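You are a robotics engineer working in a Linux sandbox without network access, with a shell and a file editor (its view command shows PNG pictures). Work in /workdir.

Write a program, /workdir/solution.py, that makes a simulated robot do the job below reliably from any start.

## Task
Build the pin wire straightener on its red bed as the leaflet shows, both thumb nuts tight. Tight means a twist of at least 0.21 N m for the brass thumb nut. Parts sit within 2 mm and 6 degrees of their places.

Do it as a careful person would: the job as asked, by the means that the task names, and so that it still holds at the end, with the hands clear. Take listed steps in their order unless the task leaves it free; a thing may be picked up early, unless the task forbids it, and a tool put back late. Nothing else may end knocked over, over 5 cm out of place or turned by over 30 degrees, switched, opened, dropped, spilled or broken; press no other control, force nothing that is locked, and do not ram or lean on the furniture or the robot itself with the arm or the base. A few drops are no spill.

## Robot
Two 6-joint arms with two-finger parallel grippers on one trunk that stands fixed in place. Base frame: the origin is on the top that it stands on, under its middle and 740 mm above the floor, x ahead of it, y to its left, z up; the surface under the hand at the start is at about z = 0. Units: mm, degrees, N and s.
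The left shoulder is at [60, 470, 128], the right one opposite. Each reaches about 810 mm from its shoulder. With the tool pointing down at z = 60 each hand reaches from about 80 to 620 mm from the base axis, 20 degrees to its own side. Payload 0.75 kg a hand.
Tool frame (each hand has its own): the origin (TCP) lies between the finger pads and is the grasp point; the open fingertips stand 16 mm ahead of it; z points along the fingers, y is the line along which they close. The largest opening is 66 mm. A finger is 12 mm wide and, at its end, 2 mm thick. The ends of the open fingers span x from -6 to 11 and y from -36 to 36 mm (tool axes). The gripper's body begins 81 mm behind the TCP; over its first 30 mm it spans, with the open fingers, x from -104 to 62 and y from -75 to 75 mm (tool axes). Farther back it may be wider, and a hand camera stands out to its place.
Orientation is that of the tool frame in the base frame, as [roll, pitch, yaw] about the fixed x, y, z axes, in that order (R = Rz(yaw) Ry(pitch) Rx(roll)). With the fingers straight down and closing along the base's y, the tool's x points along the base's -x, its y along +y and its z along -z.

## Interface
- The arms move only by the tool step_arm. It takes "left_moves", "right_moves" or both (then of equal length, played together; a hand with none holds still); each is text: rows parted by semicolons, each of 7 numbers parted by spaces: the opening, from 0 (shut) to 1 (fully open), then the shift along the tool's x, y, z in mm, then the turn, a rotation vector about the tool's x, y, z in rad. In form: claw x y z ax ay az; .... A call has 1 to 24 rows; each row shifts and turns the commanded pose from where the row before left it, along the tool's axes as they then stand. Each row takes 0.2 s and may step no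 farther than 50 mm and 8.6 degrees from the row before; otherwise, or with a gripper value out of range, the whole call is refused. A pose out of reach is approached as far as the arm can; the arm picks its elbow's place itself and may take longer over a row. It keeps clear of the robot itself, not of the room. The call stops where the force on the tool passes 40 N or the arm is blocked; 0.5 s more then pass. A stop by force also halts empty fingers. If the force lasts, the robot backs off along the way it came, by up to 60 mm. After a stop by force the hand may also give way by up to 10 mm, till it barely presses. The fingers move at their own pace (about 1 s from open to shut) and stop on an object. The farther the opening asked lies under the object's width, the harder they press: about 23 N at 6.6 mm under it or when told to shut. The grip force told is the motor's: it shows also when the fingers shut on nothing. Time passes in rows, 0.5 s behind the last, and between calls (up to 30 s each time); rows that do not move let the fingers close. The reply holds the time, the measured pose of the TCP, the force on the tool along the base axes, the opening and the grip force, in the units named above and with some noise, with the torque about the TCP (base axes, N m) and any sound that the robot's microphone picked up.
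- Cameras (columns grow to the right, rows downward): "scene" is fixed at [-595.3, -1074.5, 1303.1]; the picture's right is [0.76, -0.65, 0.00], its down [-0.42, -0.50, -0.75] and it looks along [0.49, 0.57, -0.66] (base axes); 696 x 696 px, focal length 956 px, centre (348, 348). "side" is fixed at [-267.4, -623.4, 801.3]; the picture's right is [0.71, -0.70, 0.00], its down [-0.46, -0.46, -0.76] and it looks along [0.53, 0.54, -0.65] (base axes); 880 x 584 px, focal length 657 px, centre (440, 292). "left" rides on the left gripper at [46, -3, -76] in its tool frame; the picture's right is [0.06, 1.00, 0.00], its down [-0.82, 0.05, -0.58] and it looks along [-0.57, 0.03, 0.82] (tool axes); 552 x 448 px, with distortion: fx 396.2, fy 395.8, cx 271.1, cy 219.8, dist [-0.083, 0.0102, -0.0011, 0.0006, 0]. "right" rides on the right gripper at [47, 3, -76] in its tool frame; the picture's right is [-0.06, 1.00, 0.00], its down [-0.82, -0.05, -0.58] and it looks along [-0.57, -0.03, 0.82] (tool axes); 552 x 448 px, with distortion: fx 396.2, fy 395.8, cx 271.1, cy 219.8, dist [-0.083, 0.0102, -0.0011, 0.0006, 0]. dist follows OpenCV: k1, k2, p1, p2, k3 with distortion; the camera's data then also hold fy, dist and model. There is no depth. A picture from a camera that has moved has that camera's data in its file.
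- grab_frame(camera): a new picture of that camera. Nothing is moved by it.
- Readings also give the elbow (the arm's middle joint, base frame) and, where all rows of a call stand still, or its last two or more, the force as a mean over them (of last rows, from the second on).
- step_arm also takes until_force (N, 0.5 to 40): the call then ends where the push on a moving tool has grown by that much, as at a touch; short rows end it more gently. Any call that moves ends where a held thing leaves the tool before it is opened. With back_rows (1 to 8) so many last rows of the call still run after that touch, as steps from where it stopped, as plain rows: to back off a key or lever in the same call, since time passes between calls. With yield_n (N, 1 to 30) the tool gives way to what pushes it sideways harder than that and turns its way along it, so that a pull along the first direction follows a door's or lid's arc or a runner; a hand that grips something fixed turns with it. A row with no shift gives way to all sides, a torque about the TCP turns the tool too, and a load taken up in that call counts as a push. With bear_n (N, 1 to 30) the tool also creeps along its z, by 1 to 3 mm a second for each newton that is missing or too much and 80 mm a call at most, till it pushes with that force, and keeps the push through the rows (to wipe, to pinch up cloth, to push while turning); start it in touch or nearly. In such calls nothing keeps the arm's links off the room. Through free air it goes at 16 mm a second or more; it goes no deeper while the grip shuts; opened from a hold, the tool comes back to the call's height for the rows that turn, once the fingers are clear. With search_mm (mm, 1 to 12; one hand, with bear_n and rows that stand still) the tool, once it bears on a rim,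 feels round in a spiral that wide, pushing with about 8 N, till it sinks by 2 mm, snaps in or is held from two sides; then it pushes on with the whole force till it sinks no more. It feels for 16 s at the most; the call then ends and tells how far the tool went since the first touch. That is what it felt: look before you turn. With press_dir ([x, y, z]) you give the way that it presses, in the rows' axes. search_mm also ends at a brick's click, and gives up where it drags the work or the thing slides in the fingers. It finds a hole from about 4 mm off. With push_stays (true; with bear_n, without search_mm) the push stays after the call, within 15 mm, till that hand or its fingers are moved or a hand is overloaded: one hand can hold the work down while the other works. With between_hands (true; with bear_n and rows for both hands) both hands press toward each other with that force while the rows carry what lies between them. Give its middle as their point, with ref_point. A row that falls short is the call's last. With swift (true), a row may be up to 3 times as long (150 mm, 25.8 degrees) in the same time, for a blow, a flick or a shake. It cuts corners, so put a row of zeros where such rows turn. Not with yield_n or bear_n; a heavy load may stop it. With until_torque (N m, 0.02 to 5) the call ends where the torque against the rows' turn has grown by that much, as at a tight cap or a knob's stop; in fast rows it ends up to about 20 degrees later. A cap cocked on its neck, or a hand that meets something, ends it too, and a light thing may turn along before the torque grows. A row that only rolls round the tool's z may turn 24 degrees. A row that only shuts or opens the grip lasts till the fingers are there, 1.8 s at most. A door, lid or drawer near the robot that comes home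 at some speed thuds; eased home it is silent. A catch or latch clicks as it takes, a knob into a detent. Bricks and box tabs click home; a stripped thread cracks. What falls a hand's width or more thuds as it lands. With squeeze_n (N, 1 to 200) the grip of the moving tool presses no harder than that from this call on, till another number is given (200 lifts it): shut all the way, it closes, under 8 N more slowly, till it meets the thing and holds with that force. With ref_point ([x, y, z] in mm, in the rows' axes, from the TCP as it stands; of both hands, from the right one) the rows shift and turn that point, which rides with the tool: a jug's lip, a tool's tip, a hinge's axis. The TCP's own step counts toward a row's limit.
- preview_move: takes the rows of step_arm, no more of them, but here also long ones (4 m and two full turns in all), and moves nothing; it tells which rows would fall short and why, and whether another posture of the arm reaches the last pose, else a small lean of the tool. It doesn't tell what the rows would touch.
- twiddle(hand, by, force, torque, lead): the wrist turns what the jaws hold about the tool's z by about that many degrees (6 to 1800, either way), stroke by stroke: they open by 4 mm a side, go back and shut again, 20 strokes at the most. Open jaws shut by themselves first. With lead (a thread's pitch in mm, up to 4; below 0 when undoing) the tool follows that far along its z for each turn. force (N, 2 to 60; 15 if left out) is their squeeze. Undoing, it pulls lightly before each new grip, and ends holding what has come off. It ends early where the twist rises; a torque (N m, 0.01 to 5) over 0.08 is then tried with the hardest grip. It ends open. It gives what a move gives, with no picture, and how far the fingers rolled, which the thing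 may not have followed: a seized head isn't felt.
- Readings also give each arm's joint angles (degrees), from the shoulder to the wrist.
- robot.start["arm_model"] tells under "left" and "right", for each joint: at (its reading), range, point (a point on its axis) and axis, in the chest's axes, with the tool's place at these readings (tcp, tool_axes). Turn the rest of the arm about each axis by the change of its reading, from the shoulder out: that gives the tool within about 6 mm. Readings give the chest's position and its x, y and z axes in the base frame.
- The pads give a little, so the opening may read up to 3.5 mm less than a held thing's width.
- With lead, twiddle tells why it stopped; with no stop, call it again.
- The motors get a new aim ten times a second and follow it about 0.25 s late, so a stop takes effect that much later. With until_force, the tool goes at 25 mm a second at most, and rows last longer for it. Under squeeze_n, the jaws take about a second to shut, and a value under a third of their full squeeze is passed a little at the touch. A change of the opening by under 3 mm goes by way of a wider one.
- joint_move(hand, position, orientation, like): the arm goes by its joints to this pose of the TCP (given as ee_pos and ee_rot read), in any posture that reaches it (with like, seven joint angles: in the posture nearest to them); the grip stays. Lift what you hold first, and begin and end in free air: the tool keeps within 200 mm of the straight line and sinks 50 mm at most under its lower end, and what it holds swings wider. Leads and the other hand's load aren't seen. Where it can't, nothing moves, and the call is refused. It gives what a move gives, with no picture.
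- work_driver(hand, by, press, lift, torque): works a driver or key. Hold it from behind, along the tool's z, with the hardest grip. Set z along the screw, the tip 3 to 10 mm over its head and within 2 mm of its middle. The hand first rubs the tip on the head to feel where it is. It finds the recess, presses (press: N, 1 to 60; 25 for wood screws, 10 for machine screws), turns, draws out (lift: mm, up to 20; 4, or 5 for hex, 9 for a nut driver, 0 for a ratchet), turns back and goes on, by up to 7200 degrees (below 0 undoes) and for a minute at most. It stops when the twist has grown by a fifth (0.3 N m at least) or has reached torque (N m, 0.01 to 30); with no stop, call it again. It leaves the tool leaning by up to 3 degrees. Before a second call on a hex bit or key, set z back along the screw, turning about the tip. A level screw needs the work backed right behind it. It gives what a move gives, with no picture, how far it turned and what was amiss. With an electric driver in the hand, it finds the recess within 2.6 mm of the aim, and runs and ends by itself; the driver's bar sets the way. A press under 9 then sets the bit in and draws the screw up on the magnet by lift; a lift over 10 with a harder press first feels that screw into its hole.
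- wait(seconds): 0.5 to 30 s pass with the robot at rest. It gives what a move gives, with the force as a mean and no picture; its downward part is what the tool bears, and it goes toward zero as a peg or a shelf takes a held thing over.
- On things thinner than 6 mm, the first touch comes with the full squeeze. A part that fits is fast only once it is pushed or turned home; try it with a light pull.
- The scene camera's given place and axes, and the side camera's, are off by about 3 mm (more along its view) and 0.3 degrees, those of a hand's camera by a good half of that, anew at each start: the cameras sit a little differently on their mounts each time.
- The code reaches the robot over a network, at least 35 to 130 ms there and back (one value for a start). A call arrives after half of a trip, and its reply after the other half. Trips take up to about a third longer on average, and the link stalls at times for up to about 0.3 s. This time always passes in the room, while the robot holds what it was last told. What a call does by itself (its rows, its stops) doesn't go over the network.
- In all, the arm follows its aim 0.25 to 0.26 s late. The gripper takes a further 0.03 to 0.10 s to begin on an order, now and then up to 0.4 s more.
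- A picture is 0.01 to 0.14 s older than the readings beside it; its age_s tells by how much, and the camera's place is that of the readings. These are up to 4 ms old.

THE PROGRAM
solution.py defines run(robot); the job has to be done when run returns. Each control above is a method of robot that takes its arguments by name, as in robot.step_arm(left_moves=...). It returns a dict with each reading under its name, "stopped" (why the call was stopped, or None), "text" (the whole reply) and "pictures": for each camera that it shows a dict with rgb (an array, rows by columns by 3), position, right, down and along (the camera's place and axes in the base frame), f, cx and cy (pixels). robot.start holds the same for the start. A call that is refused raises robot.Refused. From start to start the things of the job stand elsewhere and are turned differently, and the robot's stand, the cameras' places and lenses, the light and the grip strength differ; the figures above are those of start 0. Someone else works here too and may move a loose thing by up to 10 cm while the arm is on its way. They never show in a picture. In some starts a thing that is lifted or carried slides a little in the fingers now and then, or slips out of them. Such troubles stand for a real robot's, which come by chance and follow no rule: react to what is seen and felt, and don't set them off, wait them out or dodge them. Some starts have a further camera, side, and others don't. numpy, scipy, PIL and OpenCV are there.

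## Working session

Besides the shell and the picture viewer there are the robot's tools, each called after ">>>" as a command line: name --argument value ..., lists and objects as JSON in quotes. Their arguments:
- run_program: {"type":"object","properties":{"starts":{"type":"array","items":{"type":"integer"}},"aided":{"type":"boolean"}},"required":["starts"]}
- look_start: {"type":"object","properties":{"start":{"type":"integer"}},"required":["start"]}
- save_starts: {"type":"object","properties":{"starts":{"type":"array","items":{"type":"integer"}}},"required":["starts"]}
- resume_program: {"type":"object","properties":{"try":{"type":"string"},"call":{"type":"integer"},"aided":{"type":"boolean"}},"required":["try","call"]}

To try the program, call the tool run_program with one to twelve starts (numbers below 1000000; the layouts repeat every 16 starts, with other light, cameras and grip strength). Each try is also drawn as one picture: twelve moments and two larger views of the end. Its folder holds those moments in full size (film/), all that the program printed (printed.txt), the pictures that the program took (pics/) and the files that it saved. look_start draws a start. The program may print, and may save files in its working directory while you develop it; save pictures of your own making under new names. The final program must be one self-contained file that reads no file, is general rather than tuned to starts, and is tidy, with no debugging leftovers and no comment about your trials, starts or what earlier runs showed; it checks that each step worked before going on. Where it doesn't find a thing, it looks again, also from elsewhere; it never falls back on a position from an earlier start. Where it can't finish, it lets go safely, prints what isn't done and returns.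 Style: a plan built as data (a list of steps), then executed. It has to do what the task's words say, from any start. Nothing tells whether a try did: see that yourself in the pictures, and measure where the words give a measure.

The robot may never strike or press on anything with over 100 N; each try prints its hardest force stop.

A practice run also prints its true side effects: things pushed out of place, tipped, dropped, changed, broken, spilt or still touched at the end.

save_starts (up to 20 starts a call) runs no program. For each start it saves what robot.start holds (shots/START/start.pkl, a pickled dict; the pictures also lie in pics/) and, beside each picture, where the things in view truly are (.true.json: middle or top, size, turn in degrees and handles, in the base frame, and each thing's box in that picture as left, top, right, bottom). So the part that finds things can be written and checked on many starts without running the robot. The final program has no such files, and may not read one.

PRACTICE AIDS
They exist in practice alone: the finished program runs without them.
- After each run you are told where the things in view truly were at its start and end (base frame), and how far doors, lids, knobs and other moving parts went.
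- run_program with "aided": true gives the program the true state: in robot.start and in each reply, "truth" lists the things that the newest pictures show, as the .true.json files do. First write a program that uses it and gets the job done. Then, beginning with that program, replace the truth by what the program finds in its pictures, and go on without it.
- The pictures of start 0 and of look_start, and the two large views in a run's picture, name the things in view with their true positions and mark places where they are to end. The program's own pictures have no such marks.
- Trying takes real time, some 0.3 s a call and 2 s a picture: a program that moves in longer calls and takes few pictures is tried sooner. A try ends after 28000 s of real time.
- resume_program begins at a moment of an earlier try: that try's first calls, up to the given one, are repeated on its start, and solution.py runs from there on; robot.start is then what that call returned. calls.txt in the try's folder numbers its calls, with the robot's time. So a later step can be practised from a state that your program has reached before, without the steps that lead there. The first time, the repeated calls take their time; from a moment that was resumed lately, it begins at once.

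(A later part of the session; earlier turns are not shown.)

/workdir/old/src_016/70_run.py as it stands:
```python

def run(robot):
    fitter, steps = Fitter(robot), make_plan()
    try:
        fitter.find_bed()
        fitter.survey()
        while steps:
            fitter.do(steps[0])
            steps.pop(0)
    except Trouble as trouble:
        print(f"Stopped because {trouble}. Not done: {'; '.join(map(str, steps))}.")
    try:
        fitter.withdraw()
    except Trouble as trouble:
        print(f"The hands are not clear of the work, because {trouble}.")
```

```bash
cd /workdir && cat src/60_build.py src/70_run.py
```

```text
# ---------------------------------------------------------------------------------------
# Taking a part and putting it in its place
# ---------------------------------------------------------------------------------------

@dataclass(frozen=True)
class Step:
    """One thing to do to one part on the bed."""
    verb: str
    kind: Kind
    seat: tuple  # the part's place in the bed's frame
    entry: float  # height of its underside where it first meets the hole, axle, stud or thread
    floor: float  # height of its underside at the end

    def __str__(self):
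        return f"{self.verb} the {self.kind.name} at ({self.seat[0]:g}, {self.seat[1]:g}) on the bed"

    @property
    def rise(self):
        """How far above its place the part begins to go down."""
        return self.entry - self.floor + HOVER

    @property
    def caught(self):
        """The height under which the part can only drop into its place."""
        return self.floor + 2.5 if self.kind in (PLATE, NUT) else self.entry - 6


def guide(held, seat, aside=(0, 0)):
    """A function that gives, for each height of a held part's underside, the tool's pose that has it over a seat."""
    return lambda underside: (shift(UP * (underside + held.kind.height - seat[2, 3])) @ seat
                              @ shift([*aside, 0]) @ inverse(held.pose))


ATTEMPTS = 8
TOUCH = 5.0  # N by which the push grows when the tool is held up
FREE_PUSH = 3.0  # the most that it reads in free air
# Where to aim beside the believed place when a part doesn't go in: ahead and sideways of the hand.
ASIDES = [(0, 0), (0, 0), (1.2, 0), (-1.2, 0), (0, 1.2), (0, -1.2), (1.3, 1.3), (-1.3, -1.3), (1.3, -1.3), (-1.3, 1.3)]
PLATE_LEAN = 35.0  # the most at which the hand's camera stays clear of the plate and the studs
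WRIST_SWING, NUT_OPENING = 155.0, NUT.width + 16
# The twist to go for, and the least that leaves 0.21 N m after the wrist's friction.
TIGHT, TIGHT_ENOUGH = 0.36, 0.29


class Fitter(Scout):
    """Carries out the steps."""

    def __init__(self, robot):
        super().__init__(robot)
        self.shunned = []  # tool poses from which the present step has gone wrong
        self.trail = []  # places where its part has been

    def goal(self, step, underside=None):
        """The pose of a step's part with its underside at a height; by default, in its place."""
        underside = step.floor if underside is None else underside
        return self.bench.bed @ shift([*step.seat, underside + step.kind.height])

    # Fine moves.  `tool_at` gives the tool's pose for each height of a point on it.

    def centre(self, arm, tool_at, point, height, tolerance, tries, limit):
        """Steer a point of the tool over its place while it sinks to a height, unless it is held up."""
        for _ in range(tries):
            now = apply(arm.pose, point)
            miss = norm((apply(tool_at(now[2]), point) - now)[:2])
            LOG("   centre", miss, now[2] - height, arm.push)
            if (miss < tolerance and abs(now[2] - height) < 2) or arm.push > limit:
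                break
            lower = max(height - 0.5, now[2] - 2 - (now[2] - height) / 3)
            if arm.steer(tool_at(height if now[2] < height - 1.5 else lower))["stopped"]:
                break

    def sink(self, arm, tool_at, point, height, stride, limit):
        """Lower a point of the tool step by step, until it is at a height or is held up; gives where it ends."""
        now, owed = apply(arm.pose, point)[2], 0.0
        while now > height + 0.7 and arm.push < limit and owed < 20 and not arm.reply["stopped"]:
            wanted = max(now - min(stride, 1.5 + (now - height) / 3), height - 1)
            arm.steer(tool_at(wanted))
            now = apply(arm.pose, point)[2]
            owed = max(0.0, owed + now - wanted)
            LOG("   sink", apply(arm.pose, point) - apply(tool_at(height), point), arm.reply[arm.hand + "_contact_force"])
        return now

    # Taking

    def sight(self, part, view):
        """Correct a part's place from a close view; gives whether it is there."""
        if part.lying:
            to_middle = shift(-UP * part.kind.barrel / 2)
            middles = part.pose @ to_middle @ shift(np.mgrid[0:1, -12:13:1.5, -6:7:3].reshape(3, -1).T)
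            middle, support = fit_silhouette([view], part.kind, middles, [0, 1.5, 1.5, 3, 0])
            pose = middle @ inverse(to_middle)
            pose[:2, 3] = (part.place + view.across_ray(part.place, pose[:3, 3] - part.place))[:2]
        elif part.kind is AXLE:
            top = find_axle_top(view, part.place, 8)
            pose, support = (part.pose, 0) if top is None else (shift(top - part.place) @ part.pose, 1)
        else:
            self.note_rings(view, part.place, 110)
            kinds = (NUT, UPTURNED_NUT) if part.kind.name == NUT.name else (part.kind,)
            fits = [(*find_face(view, kind, part.pose, 14), kind) for kind in kinds]
            pose, support, part.kind = max(fits, key=lambda fit: fit[1])
        LOG("  sight", part.kind.name, part.place, pose[:3, 3], support)
        if support > 0.55:
            part.pose = pose
        return support > 0.55

    def take(self, part, stance):
        arm, kind, opening = stance.arm, part.kind, pick_opening(part, stance.held)
        self.trail.append(part.place)
        arm.opening = opening
        self.travel(arm, stance.tool(part.pose) @ shift(-UP * LOOK_BACK))
        view = arm.look()
        found = self.sight(part, view)
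        keep_view("look_" + kind.name, view, part=part.pose)
        grasp = stance.tool(part.pose)
        depth = apply(grasp, TIP)[2]
        self.shunned.append(grasp)
        if not found:
            self.bench.parts.remove(part)
            raise Trouble(f"the {kind.name} is not where it was")
        if part.kind is not kind:
            raise Trouble(f"what was taken for a {kind.name} lies otherwise or is something else")
        beside = [solid for solid in self.bench.solids(without=part) if solid.top > depth]
        if (not arm.reaches(grasp, -3)
                or clearance(arm, arm.joints_for(grasp)[None], hand_points(opening), beside, 1) < -SLACK - 1.5):
            raise Trouble(f"there is no room to take the {kind.name} that way")

        def tool_at(height):
            return grasp @ shift(UP * (height - depth) / grasp[2, 2])

        above = part.place[2] + (12 if part.tumbled else 4)
        arm.move(tool_at(above + 14), 12)
        self.centre(arm, tool_at, TIP, above, 1.5, 7, min(arm.push, FREE_PUSH) + TOUCH)
        down = self.sink(arm, tool_at, TIP, depth, 6, min(arm.push, FREE_PUSH) + TOUCH) < depth + 3
        arm.ease(4)
        if down:
            arm.set_opening(0)
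            arm.rest(2)
        LOG("  grip", down, arm.width, arm.reply[arm.hand + "_finger_force"], (inverse(grasp) @ arm.pose)[:3, 3])
        held = self.find_grip(arm, part, stance) if abs(arm.width - span(kind, stance.held) + 1) < 3.5 else None
        if held is None or norm((held - stance.held)[:2, 3]) > 6:
            keep_view("miss_" + kind.name, arm.look(), part=part.pose)
            arm.ease(0)
            arm.set_opening(opening)
            arm.retreat(grasp @ shift(-UP * LOOK_BACK))
            if part.tumbled:
                self.bench.parts.remove(part)
            raise Trouble(f"the fingers did not close well on the {kind.name}")
        self.bench.parts.remove(part)
        self.shunned.pop()
        arm.held = Part(kind, held)
        if not self.on_studs(arm):
            arm.lift(LIFT)
        if arm.blocked:
            self.let_go(arm, LIFT)
            raise Trouble(f"the {kind.name} does not come up")
        self.check_held(arm)

    def find_grip(self, arm, part, stance):
        """The pose in the tool's frame of a part just gripped.  The fingers have centred and squared it."""
        view, held = arm.look(), inverse(arm.pose) @ part.pose @ turn("z", stance.spin)
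        if span(part.kind, held) > part.kind.width:
            return shift((held - stance.held)[:3, 3] * [0, 0, 1]) @ stance.held
        attitude = turn("y", np.degrees(np.arctan2(-held[0, 2], -held[2, 2])) - 180)
        held = shift(held[:3, 3] * [1, 0, 1]) @ attitude @ turn("z", 90 * round(yaw_of(inverse(attitude) @ held) / 90))
        if part.kind is not AXLE:
            seen, support = find_face(view, part.kind, view.tool @ held, 10)
            LOG("  in hand", (inverse(held) @ inverse(view.tool) @ seen)[:3, 3], support)
            if support > 0.55:
                held = inverse(view.tool) @ seen
        keep_view("shut_" + part.kind.name, view, held=held)
        return held

    def still_holds(self, arm):
        """Whether the held part is still in the fingers.  If not they are opened, to let go of anything else."""
        part, here = arm.held, arm.pose[:3, 3]
        self.trail += list(np.linspace(self.trail[-1] if self.trail else here, here, 4))
        if arm.width < span(part.kind, part.pose) - 5:
            arm.held = None
            arm.set_opening(release_opening(part.kind, part.pose))
            LOG("  SLIP", part.kind.name, here)
        return arm.held is not None

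    def check_held(self, arm):
        name = arm.held.kind.name
        if not self.still_holds(arm):
            raise Trouble(f"the {name} slipped out of the fingers")

    def fetch(self, step):
        """Take a part for a step, the nearest if it can be, by way of the table if need be; gives the arm."""
        kind, goal = step.kind, self.goal(step)[:3, 3]
        if self.missing([kind]):
            self.spots.clear()
            self.search([NUT, UPTURNED_NUT] if kind is NUT else [kind], 12, trail=self.trail)
        for part in self.bench.loose(UPTURNED_NUT) if kind is NUT else []:
            self.turn_over(part)
        # Parts that have fallen, or stand on top of something, are in the way of the others.
        parts = sorted(self.bench.loose(kind),
                       key=lambda part: (not part.tumbled, -round(part.place[2] / 10), norm(part.place - goal)))
        for part in parts:
            cost, stances, spot = self.plan_fetch(part, step)
            if part.lying and kind is not NUT:
                part.swap_ends()
                other = self.plan_fetch(part, step)
                if other[0] < cost:
                    cost, stances, spot = other
                else:
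                    part.swap_ends()
            LOG("STEP", step, part.place, cost, stances and (stances[0].arm.hand, int(np.degrees(np.arctan2(-stances[0].held[0, 2], -stances[0].held[2, 2]))), int(stances[0].spin), int(stances[1].spin)), None if spot is None else spot[:3, 3])
            if stances:
                self.take(part, stances[0])
                if spot is None:
                    return stances[0].arm
                self.set_down(stances[1], spot)
                return self.fetch(step)
        self.bench.parts = [part for part in self.bench.parts if part not in parts]
        raise Trouble(f"no hand can bring a {kind.name} to its place" if parts else f"no {kind.name} is to be seen")

    def plan_fetch(self, part, step):
        """The cheapest start for a part: the cost, the stances, and the spot where it is first set down, if any."""
        goal, kind = self.goal(step), part.kind
        best, tried = (np.inf, None, None), 0
        if kind is AXLE or not part.tumbled:
            stances, cost = plan_transfer(self.arms, self.bench, part, goal, step.rise, self.shunned)
            best = cost, stances, None
        if best[0] < 70 or (kind is AXLE and not part.tumbled):
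            return best
        for spot in free_spots(self.bench, kind, (goal[:3, 3] + part.place) / 2, lying=kind is AXLE)[:40]:
            onward = plan_transfer(self.arms, self.bench, Part(kind, spot), goal, step.rise)[1]
            if onward < 45:
                stances, cost = plan_transfer(self.arms, self.bench, part, spot, LIFT, self.shunned)
                if cost + onward < best[0]:
                    best = cost + onward, stances, spot
                tried += 1
                if tried >= (12 if best[2] is None else 4):
                    break
        return best

    def turn_over(self, part):
        """Set an upturned nut on its rim, take it anew from the side of its head, and set it on its collar."""
        stance, place, yaw = plan_turn(self.arms, self.bench, part, self.shunned)
        LOG("TURN", part.place, stance.arm.hand, stance.cost, place, yaw)
        arm, pad = stance.arm, TIP - UP * 5.5
        self.take(part, stance)
        head = apply(arm.held.pose, -UP * (NUT.height - HEAD_HEIGHT / 2))
        self.lay(arm, tool_pose(place, yaw, SWING[-1], head) @ arm.held.pose)
        nut, place = Part(NUT, arm.pose @ arm.held.pose), at_height(apply(arm.pose, head), place[2])
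        nut.swap_ends()
        self.let_go(arm, 0)
        # The open fingers stay on both sides of the rim, so that it can't roll away.
        arm.follow(arm.joints_for(tool_pose(place + UP * 3, yaw, SWING[::-1], pad)), 10)
        self.centre(arm, lambda z: tool_pose(at_height(place, z), yaw, SWING[0], pad), pad, place[2], 1.5, 6,
                    arm.push + TOUCH)
        arm.set_opening(0)
        arm.rest(2)
        arm.held = Part(NUT, inverse(arm.pose) @ nut.pose)
        keep_view("rim", arm.look(), held=arm.held.pose)
        arm.lift(LIFT)
        self.check_held(arm)
        self.clear_hands()

    # Putting

    def measure_grip(self, arm):
        """See how a ring or the plate now sits in the fingers."""
        part, view = arm.held, arm.look()
        believed = view.tool @ part.pose
        seen, support = find_face(view, part.kind, believed, 10)
        change = inverse(believed) @ seen
        LOG("  hover", change[:3, 3], np.degrees(Rotation.from_matrix(change[:3, :3]).as_rotvec()), support)
        keep_view("hover_" + part.kind.name, view, held=part.pose, bed=self.bench.bed)
        if support > 0.55:
            part.pose = part.pose @ change

    def measure_foot(self, arm, tool_at, step, limit):
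        """See where a held axle's foot is, by holding it in front of the dark hole."""
        part, hole, height = arm.held, self.goal(step, step.entry - AXLE.height)[:3, 3], 14
        camera = apply(tool_at(step.entry + height), arm.mount[:3, 3]) - hole
        for ahead in (0, 3.5, -3.5, 7, -7):
            share = (height + 1.5) / (camera[2] - height) - (4.9 + ahead) / norm(camera[:2])
            aside = shift(at_height(camera * share, 0))
            self.centre(arm, lambda z: aside @ tool_at(z), part.foot, step.entry + height, 1.5, 5, limit)
            view = arm.look()
            keep_view("hover_axle", view, held=part.pose, bed=self.bench.bed)
            foot = apply(view.tool, part.foot)
            seen = find_axle_foot(view, foot, hole)
            if seen is not None:
                miss, ray = seen - foot, view.pose[:3, 3] - foot
                if ray[2] < 0.55 * norm(ray):
                    # Seen from the side, a foot that seems out of line is rather at another height.
                    miss = view.across_ray(foot, miss)
                part.pose = shift(miss @ view.tool[:3, :3] * [1, 0, 1]) @ part.pose
                return

    def lower_part(self, arm, step, seat):
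        """Lower an axle or a ring into its place, aiming anew where it is held up; gives whether it went in."""
        part, limit = arm.held, arm.push + TOUCH
        for aside in ASIDES:
            self.check_held(arm)
            unmeasured = part.pose
            if part.kind is AXLE:
                self.measure_foot(arm, guide(part, seat), step, limit)
            else:
                self.measure_grip(arm)
            tool_at = guide(part, seat, aside)
            self.centre(arm, tool_at, part.foot, step.entry + 3, 0.6, 12, limit)
            height = self.sink(arm, tool_at, part.foot, step.entry - 4.5, 2, limit)
            if height < step.entry - 3:
                height = self.sink(arm, tool_at, part.foot, step.floor, 5, limit)
                if height > step.floor + 2:
                    height = self.sink(arm, tool_at, part.foot, step.floor, 2, limit + TOUCH)
            self.check_held(arm)
            if height < step.caught:
                return True
            LOG("  STALL", height - step.entry)
            keep_view("stall_" + part.kind.name, arm.look(), held=part.pose, bed=self.bench.bed)
            if height > step.entry + 1.8:
                # Touching early means that the part has slid down in the fingers, which looked like a shift.
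                part.pose = unmeasured @ shift(UP * (step.entry - height))
            arm.ease()
            arm.retreat(tool_at(step.entry + 16))
        return False

    def on_studs(self, arm):
        """Whether an arm holds the plate where a stud may be through it."""
        offset = apply(inverse(self.bench.bed) @ arm.pose, arm.held.foot)
        return arm.held.kind is PLATE and norm(offset[:2]) < 8 and offset[2] < STUD_TOP + 3

    def lower_plate(self, arm, step, seat):
        """Work the plate down over the studs and then the axles; gives whether it went on.

        Drawn back it would hook on a stud, so where it is held up it is only levelled and shifted a little.
        That turns it in the fingers; once the hand leans far, the plate has to be let go and taken anew.
        """
        part, free, asides, held_up = arm.held, min(arm.push, 0), itertools.cycle(ASIDES), True
        for _ in range(2 * len(ASIDES)):
            self.check_held(arm)
            self.measure_grip(arm)
            if -part.pose[2, 2] < np.cos(np.radians(PLATE_LEAN)):
                break
            ends = apply(arm.pose @ part.pose, at_height(STUDS, -PLATE.height))[:, 2]
            top, tool_at = min(ends.max(), step.entry + 1), guide(part, seat)
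            LOG("  ends", ends)
            if held_up or np.ptp(ends) > 4:
                tool_at = guide(part, seat, next(asides))
                self.centre(arm, tool_at, part.foot, top + 2, 0.6, 12 if top > step.entry else 4, free + TOUCH)
            stage = step.entry - 6 if top > step.entry - 2.5 else step.floor
            height = self.sink(arm, tool_at, part.foot, stage, 2 if stage > step.floor else 4, free + 2.5 * TOUCH)
            if height < step.caught + 2:
                self.check_held(arm)
                return True
            held_up = height > stage + 2 or top < step.entry + 1 and stage > step.floor
            if held_up:
                LOG("  STALL", height - step.entry)
                arm.ease(free + 2)
        return False

    def insert(self, arm, step):
        """Bring the held part over its place and lower it as far as it goes."""
        kind, goal = step.kind, self.goal(step)
        stance = best_stance(arm, arm.held.pose, Part(kind, goal), self.bench.solids(), step.rise, self.shunned)
        if not np.isfinite(stance.cost):
            raise Trouble(f"the {kind.name} can't be put in its place as it is held")
        seat = goal @ turn("z", stance.spin)
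        if not self.on_studs(arm):
            self.travel(arm, guide(arm.held, seat)(step.entry + HOVER))
        if not (self.lower_plate if kind is PLATE else self.lower_part)(arm, step, seat):
            self.shunned.append(arm.pose)
            raise Trouble(f"the {kind.name} does not go into its place")

    def let_go(self, arm, rise):
        part, arm.held = arm.held, None
        arm.ease()
        arm.set_opening(release_opening(part.kind, part.pose))
        if rise:
            arm.lift(rise)

    def lay(self, arm, pose):
        """Lower the held part until it rests on the table at a pose."""
        part, level = arm.held, pose[2, 3]

        def tool_at(height):
            return shift(UP * (height - level)) @ pose @ inverse(part.pose)

        self.travel(arm, tool_at(level + LIFT))
        self.check_held(arm)
        limit = arm.push + TOUCH
        self.sink(arm, tool_at, part.place, level + 6, 8, limit)
        self.sink(arm, tool_at, part.place, level - 8, 2.5, limit)
        self.check_held(arm)

    def set_down(self, stance, spot):
        self.lay(stance.arm, spot @ turn("z", stance.spin))
        self.bench.parts.append(Part(stance.arm.held.kind, spot))
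        self.let_go(stance.arm, LIFT)

    def clear_hands(self):
        """Set whatever a hand still holds down on the table.  A plate that is on the studs stays there."""
        for arm in self.arms:
            if arm.held and self.on_studs(arm):
                self.let_go(arm, LIFT)
            if arm.held and self.still_holds(arm):
                kind, solids = arm.held.kind, self.bench.solids()
                spots = free_spots(self.bench, kind, arm.pose[:3, 3], lying=span(kind, arm.held.pose) > kind.width)[:12]
                stances = [best_stance(arm, arm.held.pose, Part(kind, spot), solids, LIFT) for spot in spots]
                if not any(np.isfinite(stance.cost) for stance in stances):
                    raise Trouble(f"there is no room to set the {kind.name} down")
                self.set_down(*min(zip(stances, spots), key=lambda option: option[0].cost))

    def shows_in_place(self, view, step):
        goal = self.goal(step)
        if step.kind is AXLE:
            top = find_axle_top(view, goal[:3, 3], 5)
            LOG("  check", None if top is None else top - goal[:3, 3])
            return top is not None and norm(top - goal[:3, 3]) < 3
        seen, support = fit_face(view, step.kind, goal)
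        LOG("  check", (seen - goal)[:3, 3], support)
        return support > 0.35 and norm((seen - goal)[:3, 3]) < 2 and (
            covers_bed(view, goal, 2.5) if step.kind is PLATE else has_colour_of(step.kind, view, seen))

    def views_of(self, part):
        """Views of a part on the bed by the nearer hand, one after another; None where it doesn't get there."""
        arm = min(self.arms, key=lambda arm: norm(arm.pose[:3, 3] - part.place))
        if part.kind is PLATE:
            # Either end may have stayed high, and both show only from across the bed.
            beyond = apply(part.pose, [45, 0, 0])
            across = yaw_of(part.pose) - arm.heading_to(beyond)
            if norm(arm.pose[:3, 3] - part.place) < LIFT:
                arm.lift(LIFT)
            yield from (self.look_at(arm, beyond, across + turned, 20, 240) for turned in (0, 12, -12))
        else:
            yield arm.look()
            yield from (self.look_at(arm, part.place, turned, 0, 190) for turned in (25, -25))

    def confirm(self, step):
        """Enter a step's part as built if it shows in its place."""
        part, views = Part(step.kind, self.goal(step), built=True), []
        self.bench.parts.append(part)
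        for view in filter(None, self.views_of(part)):
            keep_view("done_" + step.kind.name, view, part=part.pose, bed=self.bench.bed)
            if self.shows_in_place(view, step):
                return True
            views.append(view)
        self.bench.parts.remove(part)
        if step.kind is PLATE and views:
            self.note_resting_plate(views)
        return False

    def put(self, step):
        # A part that left the fingers over its place may have fallen into it.
        was_there = any(norm((place - self.goal(step)[:3, 3])[:2]) < 40 for place in self.trail)
        if was_there and self.missing([step.kind]) and self.confirm(step):
            return
        arm = self.fetch(step)
        self.insert(arm, step)
        self.let_go(arm, step.rise + 15)
        if not self.confirm(step):
            raise Trouble(f"the {step.kind.name} does not show in its place")

    # The thumb nuts

    def nut_height(self, view, step, underside):
        """The height of the underside of a nut on its stud, as seen near a guess; the guess if it doesn't show."""
        guess = self.goal(step, underside)
        seen, support = find_face(view, NUT, guess, 8)
        ray, miss = seen[:3, 3] - view.pose[:3, 3], (guess - seen)[:2, 3]
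        along = miss @ ray[:2] / (ray[:2] @ ray[:2])
        LOG("  nut", underside + along * ray[2], support, norm(miss - along * ray[:2]))
        return underside + along * ray[2] if support > 0.55 and norm(miss - along * ray[:2]) < 2 else underside

    @staticmethod
    def has_strayed(arm, stud):
        """Whether fingers that slide round a nut have worked their way towards its side."""
        return norm((apply(arm.pose, UP * FINGER_TIP) - stud)[:2]) > 6

    def twist_home(self, arm, stud):
        """Turn a seated nut on in small steps until the twist is high or the fingers slide; gives the twist reached."""
        twists, most = [0.0, 0.0], 0.0
        while len(twists) < 24 and most < TIGHT and arm.q[5] < JOINT_HIGH[5] - 3 and not self.has_strayed(arm, stud):
            arm.roll(2, 1.1)
            twists.append(arm.twist)
            most = max(most, np.mean(twists[-3:]))
        LOG("   tighten", arm.q[5], np.array(twists[2:]), arm.reply[arm.hand + "_finger_force"])
        return most

    def tighten(self, step):
        """Turn a nut down its stud by strokes of the wrist, looking at its height after each, until it is tight."""
        stud, point, underside = self.goal(step)[:3, 3], UP * FINGER_TIP, step.entry
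        arm = min(self.arms, key=lambda arm: norm((stud - arm.shoulder)[:2]) - 100 * self.in_the_way(arm)
                  + 1000 * ~arm.reaches(tool_pose(stud + UP * 60, arm.heading_to(stud)), 20))

        def tool_at(tips):
            return tool_pose(at_height(stud, tips), arm.heading_to(stud) + WRIST_SWING, 0, point)

        arm.opening = NUT_OPENING
        self.travel(arm, tool_at(underside + NUT.height + 20))
        underside, twist, strayed = self.nut_height(arm.look(), step, underside), 0.0, False
        for _ in range(15):
            tips = underside + NUT.height - NUT.grip
            self.centre(arm, tool_at, point, tips, 1.0, 9, arm.push + TOUCH)
            arm.ease()
            arm.set_opening(0)
            arm.rest(2)
            if abs(arm.width - NUT.width + 1) > 3.5:
                arm.set_opening(NUT_OPENING)
                raise Trouble("the fingers did not close on the thumb nut")
            if underside > step.entry - 1:
                # A light push starts the thread.
                self.sink(arm, tool_at, point, tips - 4, 1.5, arm.push + 3)
            # A fast stroke rebounds from its stop, so a nut that is already tight enough only gets a last slow turn.
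            start, last_turn = arm.q[5], twist > TIGHT_ENOUGH
            stopped = last_turn or strayed or arm.roll(WRIST_SWING - start, 20, until_torque=0.15)["stopped"]
            LOG("  stroke", start, arm.q[5], bool(stopped), arm.twist, arm.reply[arm.hand + "_contact_force"], arm.width)
            underside = max(step.floor, underside - PITCH * (arm.q[5] - start) / 360)
            twist = self.twist_home(arm, stud) if stopped and underside < step.floor + 2 else 0.0
            strayed = self.has_strayed(arm, stud)
            arm.set_opening(NUT_OPENING)
            if strayed:
                LOG("  STRAYED", twist)
                arm.lift(NUT.height + 5)
            view = arm.look()
            keep_view("stroke", view, part=self.goal(step, underside))
            underside = self.nut_height(view, step, underside)
            if (last_turn or twist > TIGHT) and underside < step.floor + 1.5:
                self.bench.built(NUT)[-1].pose = self.goal(step)
                arm.lift(LIFT)
                return
            arm.roll(-WRIST_SWING - arm.q[5], 22)
        raise Trouble("the thumb nut does not come tight")

    def do(self, step):
        """Carry out a step; after a mishap, clear the hands and try again."""
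        self.shunned, self.trail = [], []
        for _ in range(ATTEMPTS):
            try:
                self.clear_hands()
                return getattr(self, step.verb)(step)
            except MISHAPS as trouble:
                LOG("TROUBLE", trouble if isinstance(trouble, Trouble) else traceback.format_exc())
                checkpoint(self, "trouble")
                mishap = trouble
        raise mishap

    def withdraw(self):
        """Leave the hands empty and clear of the work."""
        for _ in range(3):
            try:
                self.clear_hands()
                return self.park()
            except MISHAPS as trouble:
                mishap = trouble
        raise mishap


def make_plan():
    """The leaflet's steps in its order.  The middle rollers go first, while there is room for the fingers."""
    axle_top = HOLE_FLOOR + AXLE.height
    plan = [Step("put", AXLE, tuple(hole), BED_TOP, HOLE_FLOOR) for hole in HOLES]
    plan += [Step("put", SPACER, tuple(hole), axle_top, BED_TOP) for hole in HOLES]
    plan += [Step("put", ROLLER, tuple(hole), axle_top, BED_TOP + SPACER.height) for hole in HOLES[[2, 1, 3, 0, 4]]]
    plan += [Step("put", PLATE, (0, 0), STUD_TOP, POST_TOP)]
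    for stud in STUDS:
        plan += [Step("put", NUT, tuple(stud), STUD_TOP, THREAD_START),
                 Step("tighten", NUT, tuple(stud), THREAD_START, POST_TOP + PLATE.height)]
    return plan



def run(robot):
    """Find the kit, work through the plan, and leave the hands clear."""
    fitter, steps = Fitter(robot), make_plan()
    try:
        fitter.find_bed()
        fitter.survey()
        while steps:
            fitter.do(steps[0])
            steps.pop(0)
    except MISHAPS as trouble:
        print(f"Stopped because {trouble}. Not done: {'; '.join(map(str, steps))}.")
    try:
        fitter.withdraw()
    except MISHAPS as trouble:
        print(f"The hands are not clear of the work, because {trouble}.")
```

```bash
cd /workdir && cat src/50_survey.py
```

```text
# ---------------------------------------------------------------------------------------
# Getting about, and looking around
# ---------------------------------------------------------------------------------------

# Views of the bed for calibration: yaw off the arm's heading, lean, and the camera's distance.
BED_VIEWS = [(0, 5, 290), (40, -5, 250), (-25, -5, 270), (60, 10, 210), (30, 25, 260), (0, 20, 210),
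             (-35, 25, 270), (-50, 5, 230), (-20, 10, 190), (15, -8, 195), (25, 5, 340)]
BEST_RAY = np.array([-np.sin(np.radians(25)), 0, np.cos(np.radians(25))])
TRAVEL_GAP = 25.0


class Scout:
    """Moves the arms between places without touching anything, and keeps the bench's map."""

    def __init__(self, robot):
        self.robot = robot
        self.arms = [Arm(robot, hand) for hand in ("left", "right")]
        self.bench = Bench([arm.shoulder for arm in self.arms])
        self.fixed_cameras = [name for name in ("scene", "side") if name in robot.start["pictures"]]
        self.views, self.sightings, self.spots = [], [], {}

    # Getting about

    def gaps(self, arm, q):
        """How far an arm, with what it holds, keeps from everything at each row of joint angles."""
        points = hand_points(arm.opening, arm.held)
        return np.minimum(clearance(arm, q, points, self.bench.solids(), TRAVEL_GAP),
                          apply(arm.pose_at(q), points)[..., 2].min(axis=1))

    def travel(self, arm, pose):
        """Bring an arm to a pose by the first route that keeps clear, with the other arm out of the way."""
        for other in self.arms:
            if other is not arm and self.in_the_way(other):
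                self.swing(other, self.parking(other))
        self.swing(arm, pose)

    def side_ways(self, arm, pose):
        """Ways that bring a load to a pose over the bed from the bed's side rather than across the work."""
        bed = self.bench.bed
        start, end = (apply(inverse(bed), tool[:3, 3]) for tool in (arm.pose, pose))
        lane = np.array([85.0, 165.0])
        if np.all(np.abs(start[:2]) < lane * 0.6) or np.any(np.abs(end[:2]) > lane):
            return []
        ways = []
        for side in (1, -1) if start[0] > 0 else (-1, 1):
            stops = [np.clip(start[1], -lane[1], lane[1])] * int(side * start[0] < lane[0]) + [end[1]]
            poses = shift(apply(bed, [(side * lane[0], y, end[2]) for y in stops]) - pose[:3, 3]) @ pose
            if side * start[0] > -40 and arm.reaches(poses).all():
                ways.append(list(arm.joints_for(poses)))
        return ways

    def swing(self, arm, pose):
        def raised(q, height):
            tool = arm.pose_at(q)
            return arm.joints_for(shift(UP * max(height - tool[2, 3], 0)) @ tool)

        def tucked(q):
            tool = tool_pose(at_height(arm.shoulder + apply(turn("z", q[0]), [290, 0, 0]), 230), q[0] - q[5])
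            return arm.joints_for(tool)

        start, goal = arm.q, arm.joints_for(pose)
        if not np.isfinite(goal).all():
            raise Trouble("a pose is out of reach")
        heavy = arm.held is not None and arm.held.kind is PLATE
        ways = self.side_ways(arm, pose) if arm.held and not heavy else []
        routes = ways + [[raised(start, pose[2, 3])] + way for way in ways]
        routes += [[]] + [[raised(start, height), raised(goal, height)] for height in (130, 180)]
        routes += [[raised(start, 150), tucked(start), tucked(goal), raised(goal, 150)]]
        best, widest = None, -np.inf
        for route in routes:
            corners = [q for q in [start, *route, goal] if np.isfinite(q).all()]
            path = np.vstack([np.linspace(a, b, 2 + int(np.abs(b - a).max() / 2))
                              for a, b in zip(corners, corners[1:])])
            gaps = self.gaps(arm, path)
            # Near its ends a route may keep as close as they are.
            places = arm.pose_at(path)[:, :3, 3]
            needed = np.minimum.reduce([gaps[end] + 0.15 * norm(places - places[end]) for end in (0, -1)])
            spare = (gaps - np.minimum(needed, TRAVEL_GAP)).min()
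            if arm.held:
                # A load is carried no higher than it has to be.
                spare -= 0.15 * max(places[:, 2].max() - max(places[0, 2], places[-1, 2], 130), 0)
            if spare > widest:
                best, widest, narrowest = path, spare, gaps[1:].min() - min(gaps[0], 0)
            if spare > -2:
                break
        LOG("  swing", arm.hand, pose[:3, 3], len(route), round(widest, 1), round(narrowest, 1))
        if narrowest < -1:
            raise Trouble("there is no clear way")
        stopped = arm.follow(best, 22 if heavy else 40)["stopped"]
        if stopped:
            raise Trouble(f"the arm was {stopped}")

    @staticmethod
    def parking(arm):
        return tool_pose(at_height(arm.shoulder + [240, -30 * arm.side, 0], 260), 0)

    def in_the_way(self, arm):
        return norm(arm.pose[:3, 3] - self.parking(arm)[:3, 3]) > 40

    def park(self):
        for arm in sorted(self.arms, key=lambda arm: -arm.pose[2, 3]):
            if self.in_the_way(arm):
                self.swing(arm, self.parking(arm))

    # Looking around

    def glance(self, arm, pose):
        """The view from a pose, or None if the arm doesn't get there."""
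        arm.opening = FULL_OPENING
        try:
            self.travel(arm, pose)
        except Trouble:
            LOG("NO GLANCE", sys.exc_info()[1])
            return None
        return arm.look()

    def look_at(self, arm, target, turned, lean, distance):
        """A view of a target from a clear pose near the wished one (`turned` is off the arm's heading), or None."""
        options = itertools.product((0, -15, 15, -30, 30), (0, 6, 12, 20, 28), (0, 25, 50, 90, 140))
        options = np.array(sorted(options, key=lambda option: np.abs(option) @ [1, 1.5, 0.5]))
        poses = tool_pose(target, arm.heading_to(target) + turned + options[:, 0], lean + options[:, 1],
                          arm.mount[:3, 3] + BEST_RAY * (distance + options[:, 2:]))
        arm.opening = FULL_OPENING
        for pose in poses[arm.reaches(poses, 6)]:
            if self.gaps(arm, arm.joints_for(pose)[None])[0] >= TRAVEL_GAP:
                return self.glance(arm, pose)
        return None

    def note_overview(self):
        """Rough places of the leaflet and the bed from the fixed cameras."""
        self.views = [View(self.robot.grab_frame(camera=name)["pictures"][name]) for name in self.fixed_cameras]
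        self.bench.leaflet = find_leaflet(self.views)
        self.bench.bed = next(iter(bed_candidates(self.views)), None)

    def red_patches(self):
        """Where the bed may be, as the fixed cameras show and then as the hands' cameras do."""
        yield from bed_candidates(self.views)[:2]
        for heading, arm in itertools.product((-60, -20), self.arms):
            place = arm.shoulder + apply(turn("z", heading * arm.side), [260, 0, 200])
            view = self.glance(arm, tool_pose(place, heading * arm.side, 20))
            yield from bed_candidates([view])[:1] if view else []

    def find_bed(self):
        """Move the arms out of the fixed cameras' view, and try the red patches until one has the bed's holes."""
        self.note_overview()
        self.park()
        self.note_overview()
        for self.bench.bed in self.red_patches():
            self.sightings = []
            nearer_first = sorted(self.arms, key=lambda arm: norm(arm.shoulder - self.bench.bed[:3, 3]))
            if all(map(self.calibrate_arm, nearer_first)):
                for view in self.views:
                    view.update()
                self.bench.leaflet = find_leaflet(self.views)
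                return
        raise Trouble("the red bed is not to be seen")

    def calibrate_arm(self, arm):
        """Look at the bare bed's holes from many sides; gives whether they showed often enough."""
        count = 0
        for turned, lean, distance in BED_VIEWS:
            view = self.look_at(arm, at_height(self.bench.bed[:3, 3], BED_TOP), turned * arm.side, lean, distance)
            if view is None:
                continue
            arm.learn_bias(view)
            self.views.append(view)
            pixels = find_holes(view, self.bench.bed, trusted=count >= 3)
            LOG(" bedview", arm.hand, turned, lean, distance, None if pixels is None else np.isfinite(pixels).sum() // 2)
            if pixels is not None:
                self.sightings.append((view, pixels))
                count += 1
                if count <= 4:
                    self.bench.bed, _ = calibrate(self.arms, self.sightings, self.bench.bed)
        if count < 4:
            return False
        self.bench.bed, misfit = calibrate(self.arms, self.sightings, self.bench.bed)
        arm.tint = table_tint([view for view in self.views if view.arm is arm], self.bench.bed)
        LOG("calib", arm.hand, count, misfit, self.bench.bed[:2, 3], yaw_of(self.bench.bed), arm.errors)
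        return misfit < 1

    def note_rings(self, view, middle=None, reach=330):
        """Enter the loose rings that a view shows into the map."""
        # An upturned nut looks much like a spacer, and no nut is handled before the spacers are built.
        small = UPTURNED_NUT if len(self.bench.built(SPACER)) == SPACER.count else SPACER
        close_up = view.arm is not None and middle is not None
        for kind, place, quality in find_rings(view, (ROLLER, NUT, small), middle, reach):
            if not self.bench.in_work_area(place, -50) or self.bench.on_fixture(place):
                continue
            quality *= min(1.0, (300 / norm(place - view.pose[:3, 3])) ** 0.5)
            # A ring seen from as far as the fixed cameras are may be placed two centimetres wrong.
            overlapping = [part for part in self.bench.parts if part.kind in RINGS and not part.built
                           and norm(part.place[:2] - place[:2]) < 0.42 * (part.kind.width + kind.width)
                           + 12 * (part.kind is kind and min(quality, part.quality) < 0.55)]
            part = min(overlapping, key=lambda part: norm(part.place - place), default=None)
            if part is None:
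                self.bench.parts.append(Part(kind, shift(place), quality))
            elif not part.tumbled and (quality >= part.quality - 0.05 or (close_up and part.kind is kind)):
                part.kind, part.pose, part.quality = kind, shift(place), quality

    def is_new(self, view, kind, place):
        """Whether a view shows a place in the work area where the map has no part of this kind, and no stud."""
        pixel, bench = view.project(place), self.bench
        known = [apply(part.pose, -UP * kind.height * share) for part in bench.parts if part.kind.name == kind.name
                 for share in (0, 0.25, 0.5, 0.75)]
        known += list(apply(bench.bed, at_height(STUDS, STUD_TOP)))
        return (bench.in_work_area(place) and not bench.under_leaflet(place)
                and all(norm(view.on_level(pixel, other[2])[0] - other) > 9 for other in known))

    def look_closer(self, view, place):
        """Two close views of a place from different sides, as far as the arm gets there."""
        return list(filter(None, [self.look_at(view.arm, place, turned, -8, 180) for turned in (70, -70)]))

    def borne_out(self, view, kind, guesses, fit):
        """The first fit to a view's guesses that further views bear out: those views and the pose, or None."""
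        for guess in (guess for guess in guesses if self.is_new(view, kind, guess[:3, 3])):
            pose, support = fit([view], kind, guess)
            LOG("  tumbled?", fit.__name__, pose[:3, 3], pose[:3, 2], support)
            if support > 0.62 and self.is_new(view, kind, pose[:3, 3]):
                views = [view, *self.look_closer(view, pose[:3, 3])]
                pose, support = fit(views, kind, guess)
                LOG("  tumbled!", pose[:3, 3], pose[:3, 2], support, len(views))
                keep_view("tumbled_" + kind.name, views[-1], part=pose)
                if len(views) > 1 and support > 0.59 and self.is_new(view, kind, pose[:3, 3]):
                    return views, pose
        return None

    def note_lying(self, view, kind):
        """Enter an axle that lies on its side, or a ring on its rim."""
        def fit_in_free_room(views, kind, guess):
            middle, support = fit_lying(views, kind, guess)
            free = self.bench.room_at(middle[:3, 3]) > min(kind.width, kind.barrel) / 2 - 6
            return middle, support * free * (1.0 if middle[2, 3] < kind.width else 0.9)

        guesses = find_bars(view) if kind is AXLE else find_patches(view, kind)
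        found = self.borne_out(view, kind, guesses, fit_in_free_room)
        if found:
            self.bench.parts.append(Part(kind, lying_pose(kind, *found)))

    def note_tilted(self, view, ring):
        """Enter a ring that lies tilted or on top of something."""
        found = self.borne_out(view, ring, find_bores(view, ring), fit_tilted)
        if found:
            self.bench.parts.append(Part(ring, found[1]))

    def note_standing(self, view, axle):
        """Enter an axle that stands on its end: back in the rack, on the table or on top of something."""
        spots, rack = find_axle_tops(view, axle.height + RACK_TOP / 2), self.bench.rack
        for slot in apply(rack, at_height(RACK_SLOTS, RACK_FLOOR + axle.height)) if rack is not None else []:
            spots.insert(0, find_axle_top(view, slot, 5))
        for spot in spots:
            if spot is not None and self.is_new(view, axle, spot):
                closer = self.look_closer(view, spot)
                top = locate_axle_top(view, closer, spot) if len(closer) == 2 else None
                LOG("  standing", spot, top)
                if top is not None and self.is_new(view, axle, top) and self.bench.room_at(top - UP * 18) > 0:
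                    self.bench.parts.append(Part(axle, shift(top)))
                    return

    def note_strays(self, view, kind):
        """Look in a view for a part that has been dropped, however it has come to rest."""
        for note in (self.note_lying, self.note_standing) if kind is AXLE else (self.note_tilted, self.note_lying):
            if self.missing([kind]):
                note(view, kind)

    def note_pattern(self, view, find, z, pattern, needed):
        """Add a view's spots on a level to those that its arm has seen; gives the pattern's pose if enough shows.

        Where the new spots make up a good part of the pattern, the arm has a look or two at all of it.
        """
        spots = self.spots.setdefault((view.arm.hand, z), [])
        _, before = match_pattern(np.reshape(spots, (-1, 3)), pattern, 3.5)
        for spot in find(view, z):
            if self.bench.in_work_area(spot):
                spots[:] = [other for other in spots[-60:] if norm(other - spot) > 4] + [spot]
        pose, count = match_pattern(np.reshape(spots, (-1, 3)), pattern, 3.5)
        if count >= needed:
            return flat_pose(*pose)
        for turned in (0, 60) if count > max(before, needed - 3) else ():
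            LOG("  partial", z, pose, count)
            whole = self.look_at(view.arm, at_height(pose, z), turned, 0, 290)
            found = whole and self.note_pattern(whole, find, z, pattern, needed)
            if found is not None:
                return found
        return None

    def note_rack(self, view):
        bench, top = self.bench, RACK_FLOOR + AXLE.height
        bench.rack = self.note_pattern(view, find_axle_tops, top, RACK_SLOTS, 5)
        if bench.rack is not None:
            bench.parts += [Part(AXLE, shift(place)) for place in apply(bench.rack, at_height(RACK_SLOTS, top))]

    def note_plate(self, view):
        for floor in (STAND_TOP, 0):
            pose = self.note_pattern(view, find_plate_holes, floor + PLATE.height, PLATE_HOLES, 6)
            if pose is not None:
                if floor and self.bench.stand is None:
                    self.bench.stand = pose
                self.bench.parts.append(Part(PLATE, pose @ shift(UP * (floor + PLATE.height))))
                return

    def note_resting_plate(self, views):
        """Enter the plate if it rests above its place, on the studs or the axles."""
        fits = [(view, *find_face(view, PLATE, self.bench.bed @ shift(UP * z), 0))
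                for view in views for z in (59, 64, 69, 74)]
        view, pose, support = max(fits, key=lambda fit: fit[2])
        LOG("  resting", apply(inverse(self.bench.bed), pose[:3, 3]), pose[:3, 2], support)
        if support > 0.5 and covers_bed(view, pose, 5):
            self.bench.parts.append(Part(PLATE, pose))

    def note_view(self, view):
        """Enter what a view shows into the map."""
        if view.arm is None:
            view.tint = table_tint([view], self.bench.bed)
            self.note_rings(view, self.bench.bed[:3, 3], 520)
            return
        self.note_rings(view)
        if self.bench.rack is None and self.missing([AXLE]):
            self.note_rack(view)
        if self.missing([PLATE]):
            self.note_plate(view)

    def missing(self, kinds):
        return [kind for kind in kinds if sum(part.kind.name == kind.name for part in self.bench.parts) < kind.count]

    def search(self, kinds, most, earlier=(), trail=None):
        """Take the views that show most of what is least seen so far, until all parts of these kinds are found.

        A part that has been lost comes with a `trail`: the surroundings of the places on it are searched first.
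        """
        grid = at_height(np.mgrid[20:700:35, -900:900:35].reshape(2, -1).T, max(kind.height for kind in kinds))
        grid = grid[self.bench.in_work_area(grid, 60)]
        grid = grid[np.min([solid.distance(grid) for solid in self.bench.fixtures()], axis=0) > -10]
        options = []
        for arm in self.arms:
            headings, radii, turns, leans = np.mgrid[-105:46:15, 210:520:75, -135:136:45, -15:16:15].reshape(4, -1)
            places = arm.shoulder + radii[:, None] * turn("z", headings * arm.side)[:, :3, 0]
            poses = tool_pose(at_height(places, 235), headings * arm.side + turns, leans)
            poses = poses[arm.reaches(poses, 5)]
            arm.opening = FULL_OPENING
            poses = poses[self.gaps(arm, arm.joints_for(poses)) >= TRAVEL_GAP]
            lens = next(view for view in self.views if view.arm is arm)
            options += zip(itertools.repeat(arm), poses, lens.shows(poses @ arm.camera_in_tool(), grid))
        unseen = np.ones(len(grid))
        for view in earlier:
            if view.arm is not None:
                unseen *= 1 - 0.7 * view.shows(view.pose[None], grid)[0]
        if trail:
            unseen *= 0.03 + np.exp(-(norm(grid[:, None, :2] - np.array(trail)[:, :2]).min(axis=1) / 110) ** 2)
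        for _ in range(most):
            if not self.missing(kinds):
                return
            gains = [(shown @ unseen) * (1.0 if self.in_the_way(arm) else 0.7) for arm, _, shown in options]
            arm, pose, shown = options.pop(int(np.argmax(gains)))
            view = self.glance(arm, pose)
            if view is None:
                continue
            self.views.append(view)
            self.note_view(view)
            for kind in kinds:
                if trail is not None and kind is not PLATE:
                    self.note_strays(view, kind)
            unseen *= 1 - 0.7 * shown
            LOG(" search", arm.hand, pose[:3, 3], round(max(gains), 1), [kind.name for kind in self.missing(kinds)])

    def survey(self):
        for view in reversed(self.views):
            self.note_view(view)
        self.search((AXLE, SPACER, ROLLER, PLATE, NUT), 30, earlier=self.views)
        self.bench.leaflet = find_leaflet(self.views)
```

```bash
cd /workdir && for s in 96 97 102 103 106 107 108 109; do echo "== $s"; grep -h "covers\|check\|resting\|TRUTH\|TROUBLE\|INJECT" runs/031_start$s/out.txt | cut -c1-150; done
```

```text
== 96
[108 153] INJECT bridge plate 3 20 [ 367.27 -200.81  138.92] 0.0
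[109 153] TRUTH [{'name': 'black bridge plate', 'centre': [352.0, -282.0, 21.0], 'size': [228.0, 54.0, 6.0], 'yaw': -92.0, 'tilt': 0, 'foot_top_z': [1
[109 153] TROUBLE the arm was injected
[130 189] INJECT hang 0
[153 208] TROUBLE injected let-go
[158 216]   check [ 0.31 -0.47  0.4 ] 0.2
[161 218]   check [ 0.47 -0.2   0.15] 0.18
[164 221]   check [ 0.06 -0.92 -0.1 ] 0.15
[164 221]   resting [-1.79 -1.03 63.92] [ 0.   -0.1   0.99] 0.94
[164 221]   covers 0.88 0
[238 296]   check [ 0.33  0.92 -0.  ] 0.83
[238 296]   covers 0.98 0
== 97
[121 179] INJECT bridge plate 4 20 [ 363.8  -227.69  140.02] 0.1
[122 179] TRUTH [{'name': 'black bridge plate', 'centre': [354.0, -317.0, 21.0], 'size': [228.0, 54.0, 6.0], 'yaw': -90.0, 'tilt': 0, 'foot_top_z': [1
[122 179] TROUBLE the arm was injected
[142 204] INJECT hang 1
[167 224] TROUBLE injected let-go
[172 233]   check [ 0.    0.15 -0.42] 0.82
[172 233]   covers 1.0 0
== 102
[123 170] INJECT bridge plate 9 20 [ 337.6  -122.49  138.44] 0.0
[124 170] TRUTH [{'name': 'black bridge plate', 'centre': [359.0, -218.0, 15.0], 'size': [228.0, 54.0, 6.0], 'yaw': -91.0, 'tilt': 6, 'foot_top_z': [0
[124 170] TROUBLE the arm was injected
[148 204] TROUBLE the bridge plate slipped out of the fingers
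[171 237] TROUBLE the bridge plate slipped out of the fingers
[193 270] INJECT hang 0
[216 288] TROUBLE injected let-go
[221 296]   check [0.34 0.73 0.38] 0.17
[224 298]   check [0.15 0.09 0.27] 0.17
[227 301]   check [0.74 0.16 0.15] 0.15
[227 301]   resting [ 2.53 -0.49 64.09] [ 0.   -0.1   0.99] 0.88
[227 301]   covers 0.91 0
[264 340]   check [ 0.    0.16 -0.36] 0.82
[264 340]   covers 1.0 0
== 103
[125 178] INJECT bridge plate 10 20 [ 339.81 -103.26  136.65] 0.0
[126 178] TRUTH [{'name': 'black bridge plate', 'centre': [353.0, -186.0, 21.0], 'size': [228.0, 54.0, 6.0], 'yaw': -90.0, 'tilt': 0, 'foot_top_z': [1
[126 178] TROUBLE the arm was injected
[146 208] INJECT hang 1
[169 227] TROUBLE injected let-go
[174 235]   check [0.02 0.19 0.55] 0.18
[177 237]   check [-0.52  0.43  0.02] 0.19
[180 240]   check [ 0.85  0.07 -0.01] 0.17
[180 240]   resting [-2.32  0.12 64.42] [-0.   0.1  1. ] 0.88
[180 240]   covers 0.91 0
[227 289]   check [ 0.42 -0.84 -0.22] 0.84
[227 289]   covers 1.0 0
== 106
[100 127] INJECT bridge plate 5 20 [ 407.89 -211.57  139.46] 0.0
[101 127] TRUTH [{'name': 'black bridge plate', 'centre': [407.0, -294.0, 21.0], 'size': [228.0, 54.0, 6.0], 'yaw': -90.0, 'tilt': 0, 'foot_top_z': [1
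[101 127] TROUBLE the arm was injected
[121 153] INJECT hang 0
[144 170] TROUBLE injected let-go
[149 178]   check [ 0.31 -0.13 -0.01] 0.18
[152 180]   check [0.21 0.35 0.15] 0.18
[155 183]   check [-0.38  0.21 -0.02] 0.16
[155 183]   resting [ 1.45 -0.44 64.21] [-0.   -0.1   0.99] 0.91
[155 183]   covers 0.91 0
[196 225]   check [-0.7  -0.01 -0.26] 0.81
[196 225]   covers 1.0 0
== 107
[136 197] INJECT bridge plate 6 20 [ 358.84 -181.2   139.05] 0.0
[137 197] TRUTH [{'name': 'black bridge plate', 'centre': [360.0, -285.0, 21.0], 'size': [228.0, 54.0, 6.0], 'yaw': -91.0, 'tilt': 0, 'foot_top_z': [1
[137 197] TROUBLE the arm was injected
[159 233] INJECT hang 1
[182 252] TROUBLE injected let-go
[187 260]   check [-0.29  0.41 -0.41] 0.82
[187 260]   covers 1.0 0
== 108
[101 133] INJECT bridge plate 7 20 [ 404.19 -167.44  137.61] 0.0
[102 133] TRUTH [{'name': 'black bridge plate', 'centre': [409.0, -257.0, 18.0], 'size': [228.0, 54.0, 6.0], 'yaw': -90.0, 'tilt': 7, 'foot_top_z': [0
[102 133] TROUBLE the arm was injected
[125 162] INJECT hang 0
[145 178] TROUBLE injected let-go
[150 186]   check [ 0.31 -0.28  0.6 ] 0.21
[153 188]   check [0.41 0.23 0.06] 0.2
[156 191]   check [ 0.1  -0.39  0.28] 0.19
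[156 191]   resting [-1.97 -0.51 64.41] [ 0.   -0.1   0.99] 0.9
[156 191]   covers 0.97 0
[209 245]   check [-0.36 -0.47 -0.51] 0.83
[209 245]   covers 1.0 0
== 109
[136 192] INJECT bridge plate 8 13 [185.76 -19.21  71.63] 0.2
[137 192] TRUTH [{'name': 'black bridge plate', 'centre': [255.0, -34.0, 6.0], 'size': [228.0, 54.0, 6.0], 'yaw': -91.0, 'tilt': 6, 'foot_top_z': [0.0
[137 192] TROUBLE the arm was injected
[166 237] INJECT hang 1
[188 252] TROUBLE injected let-go
[193 260]   check [-0.13 -0.13 -0.34] 0.18
[196 262]   check [-0.74  0.42  0.02] 0.14
[199 265]   check [0.25 0.   0.05] 0.17
[199 265]   resting [ 0.92  0.22 64.29] [-0.   0.1  1. ] 0.91
[199 265]   covers 0.91 0
[241 306]   check [ 0.69 -0.52 -0.02] 0.83
[241 306]   covers 1.0 0
```

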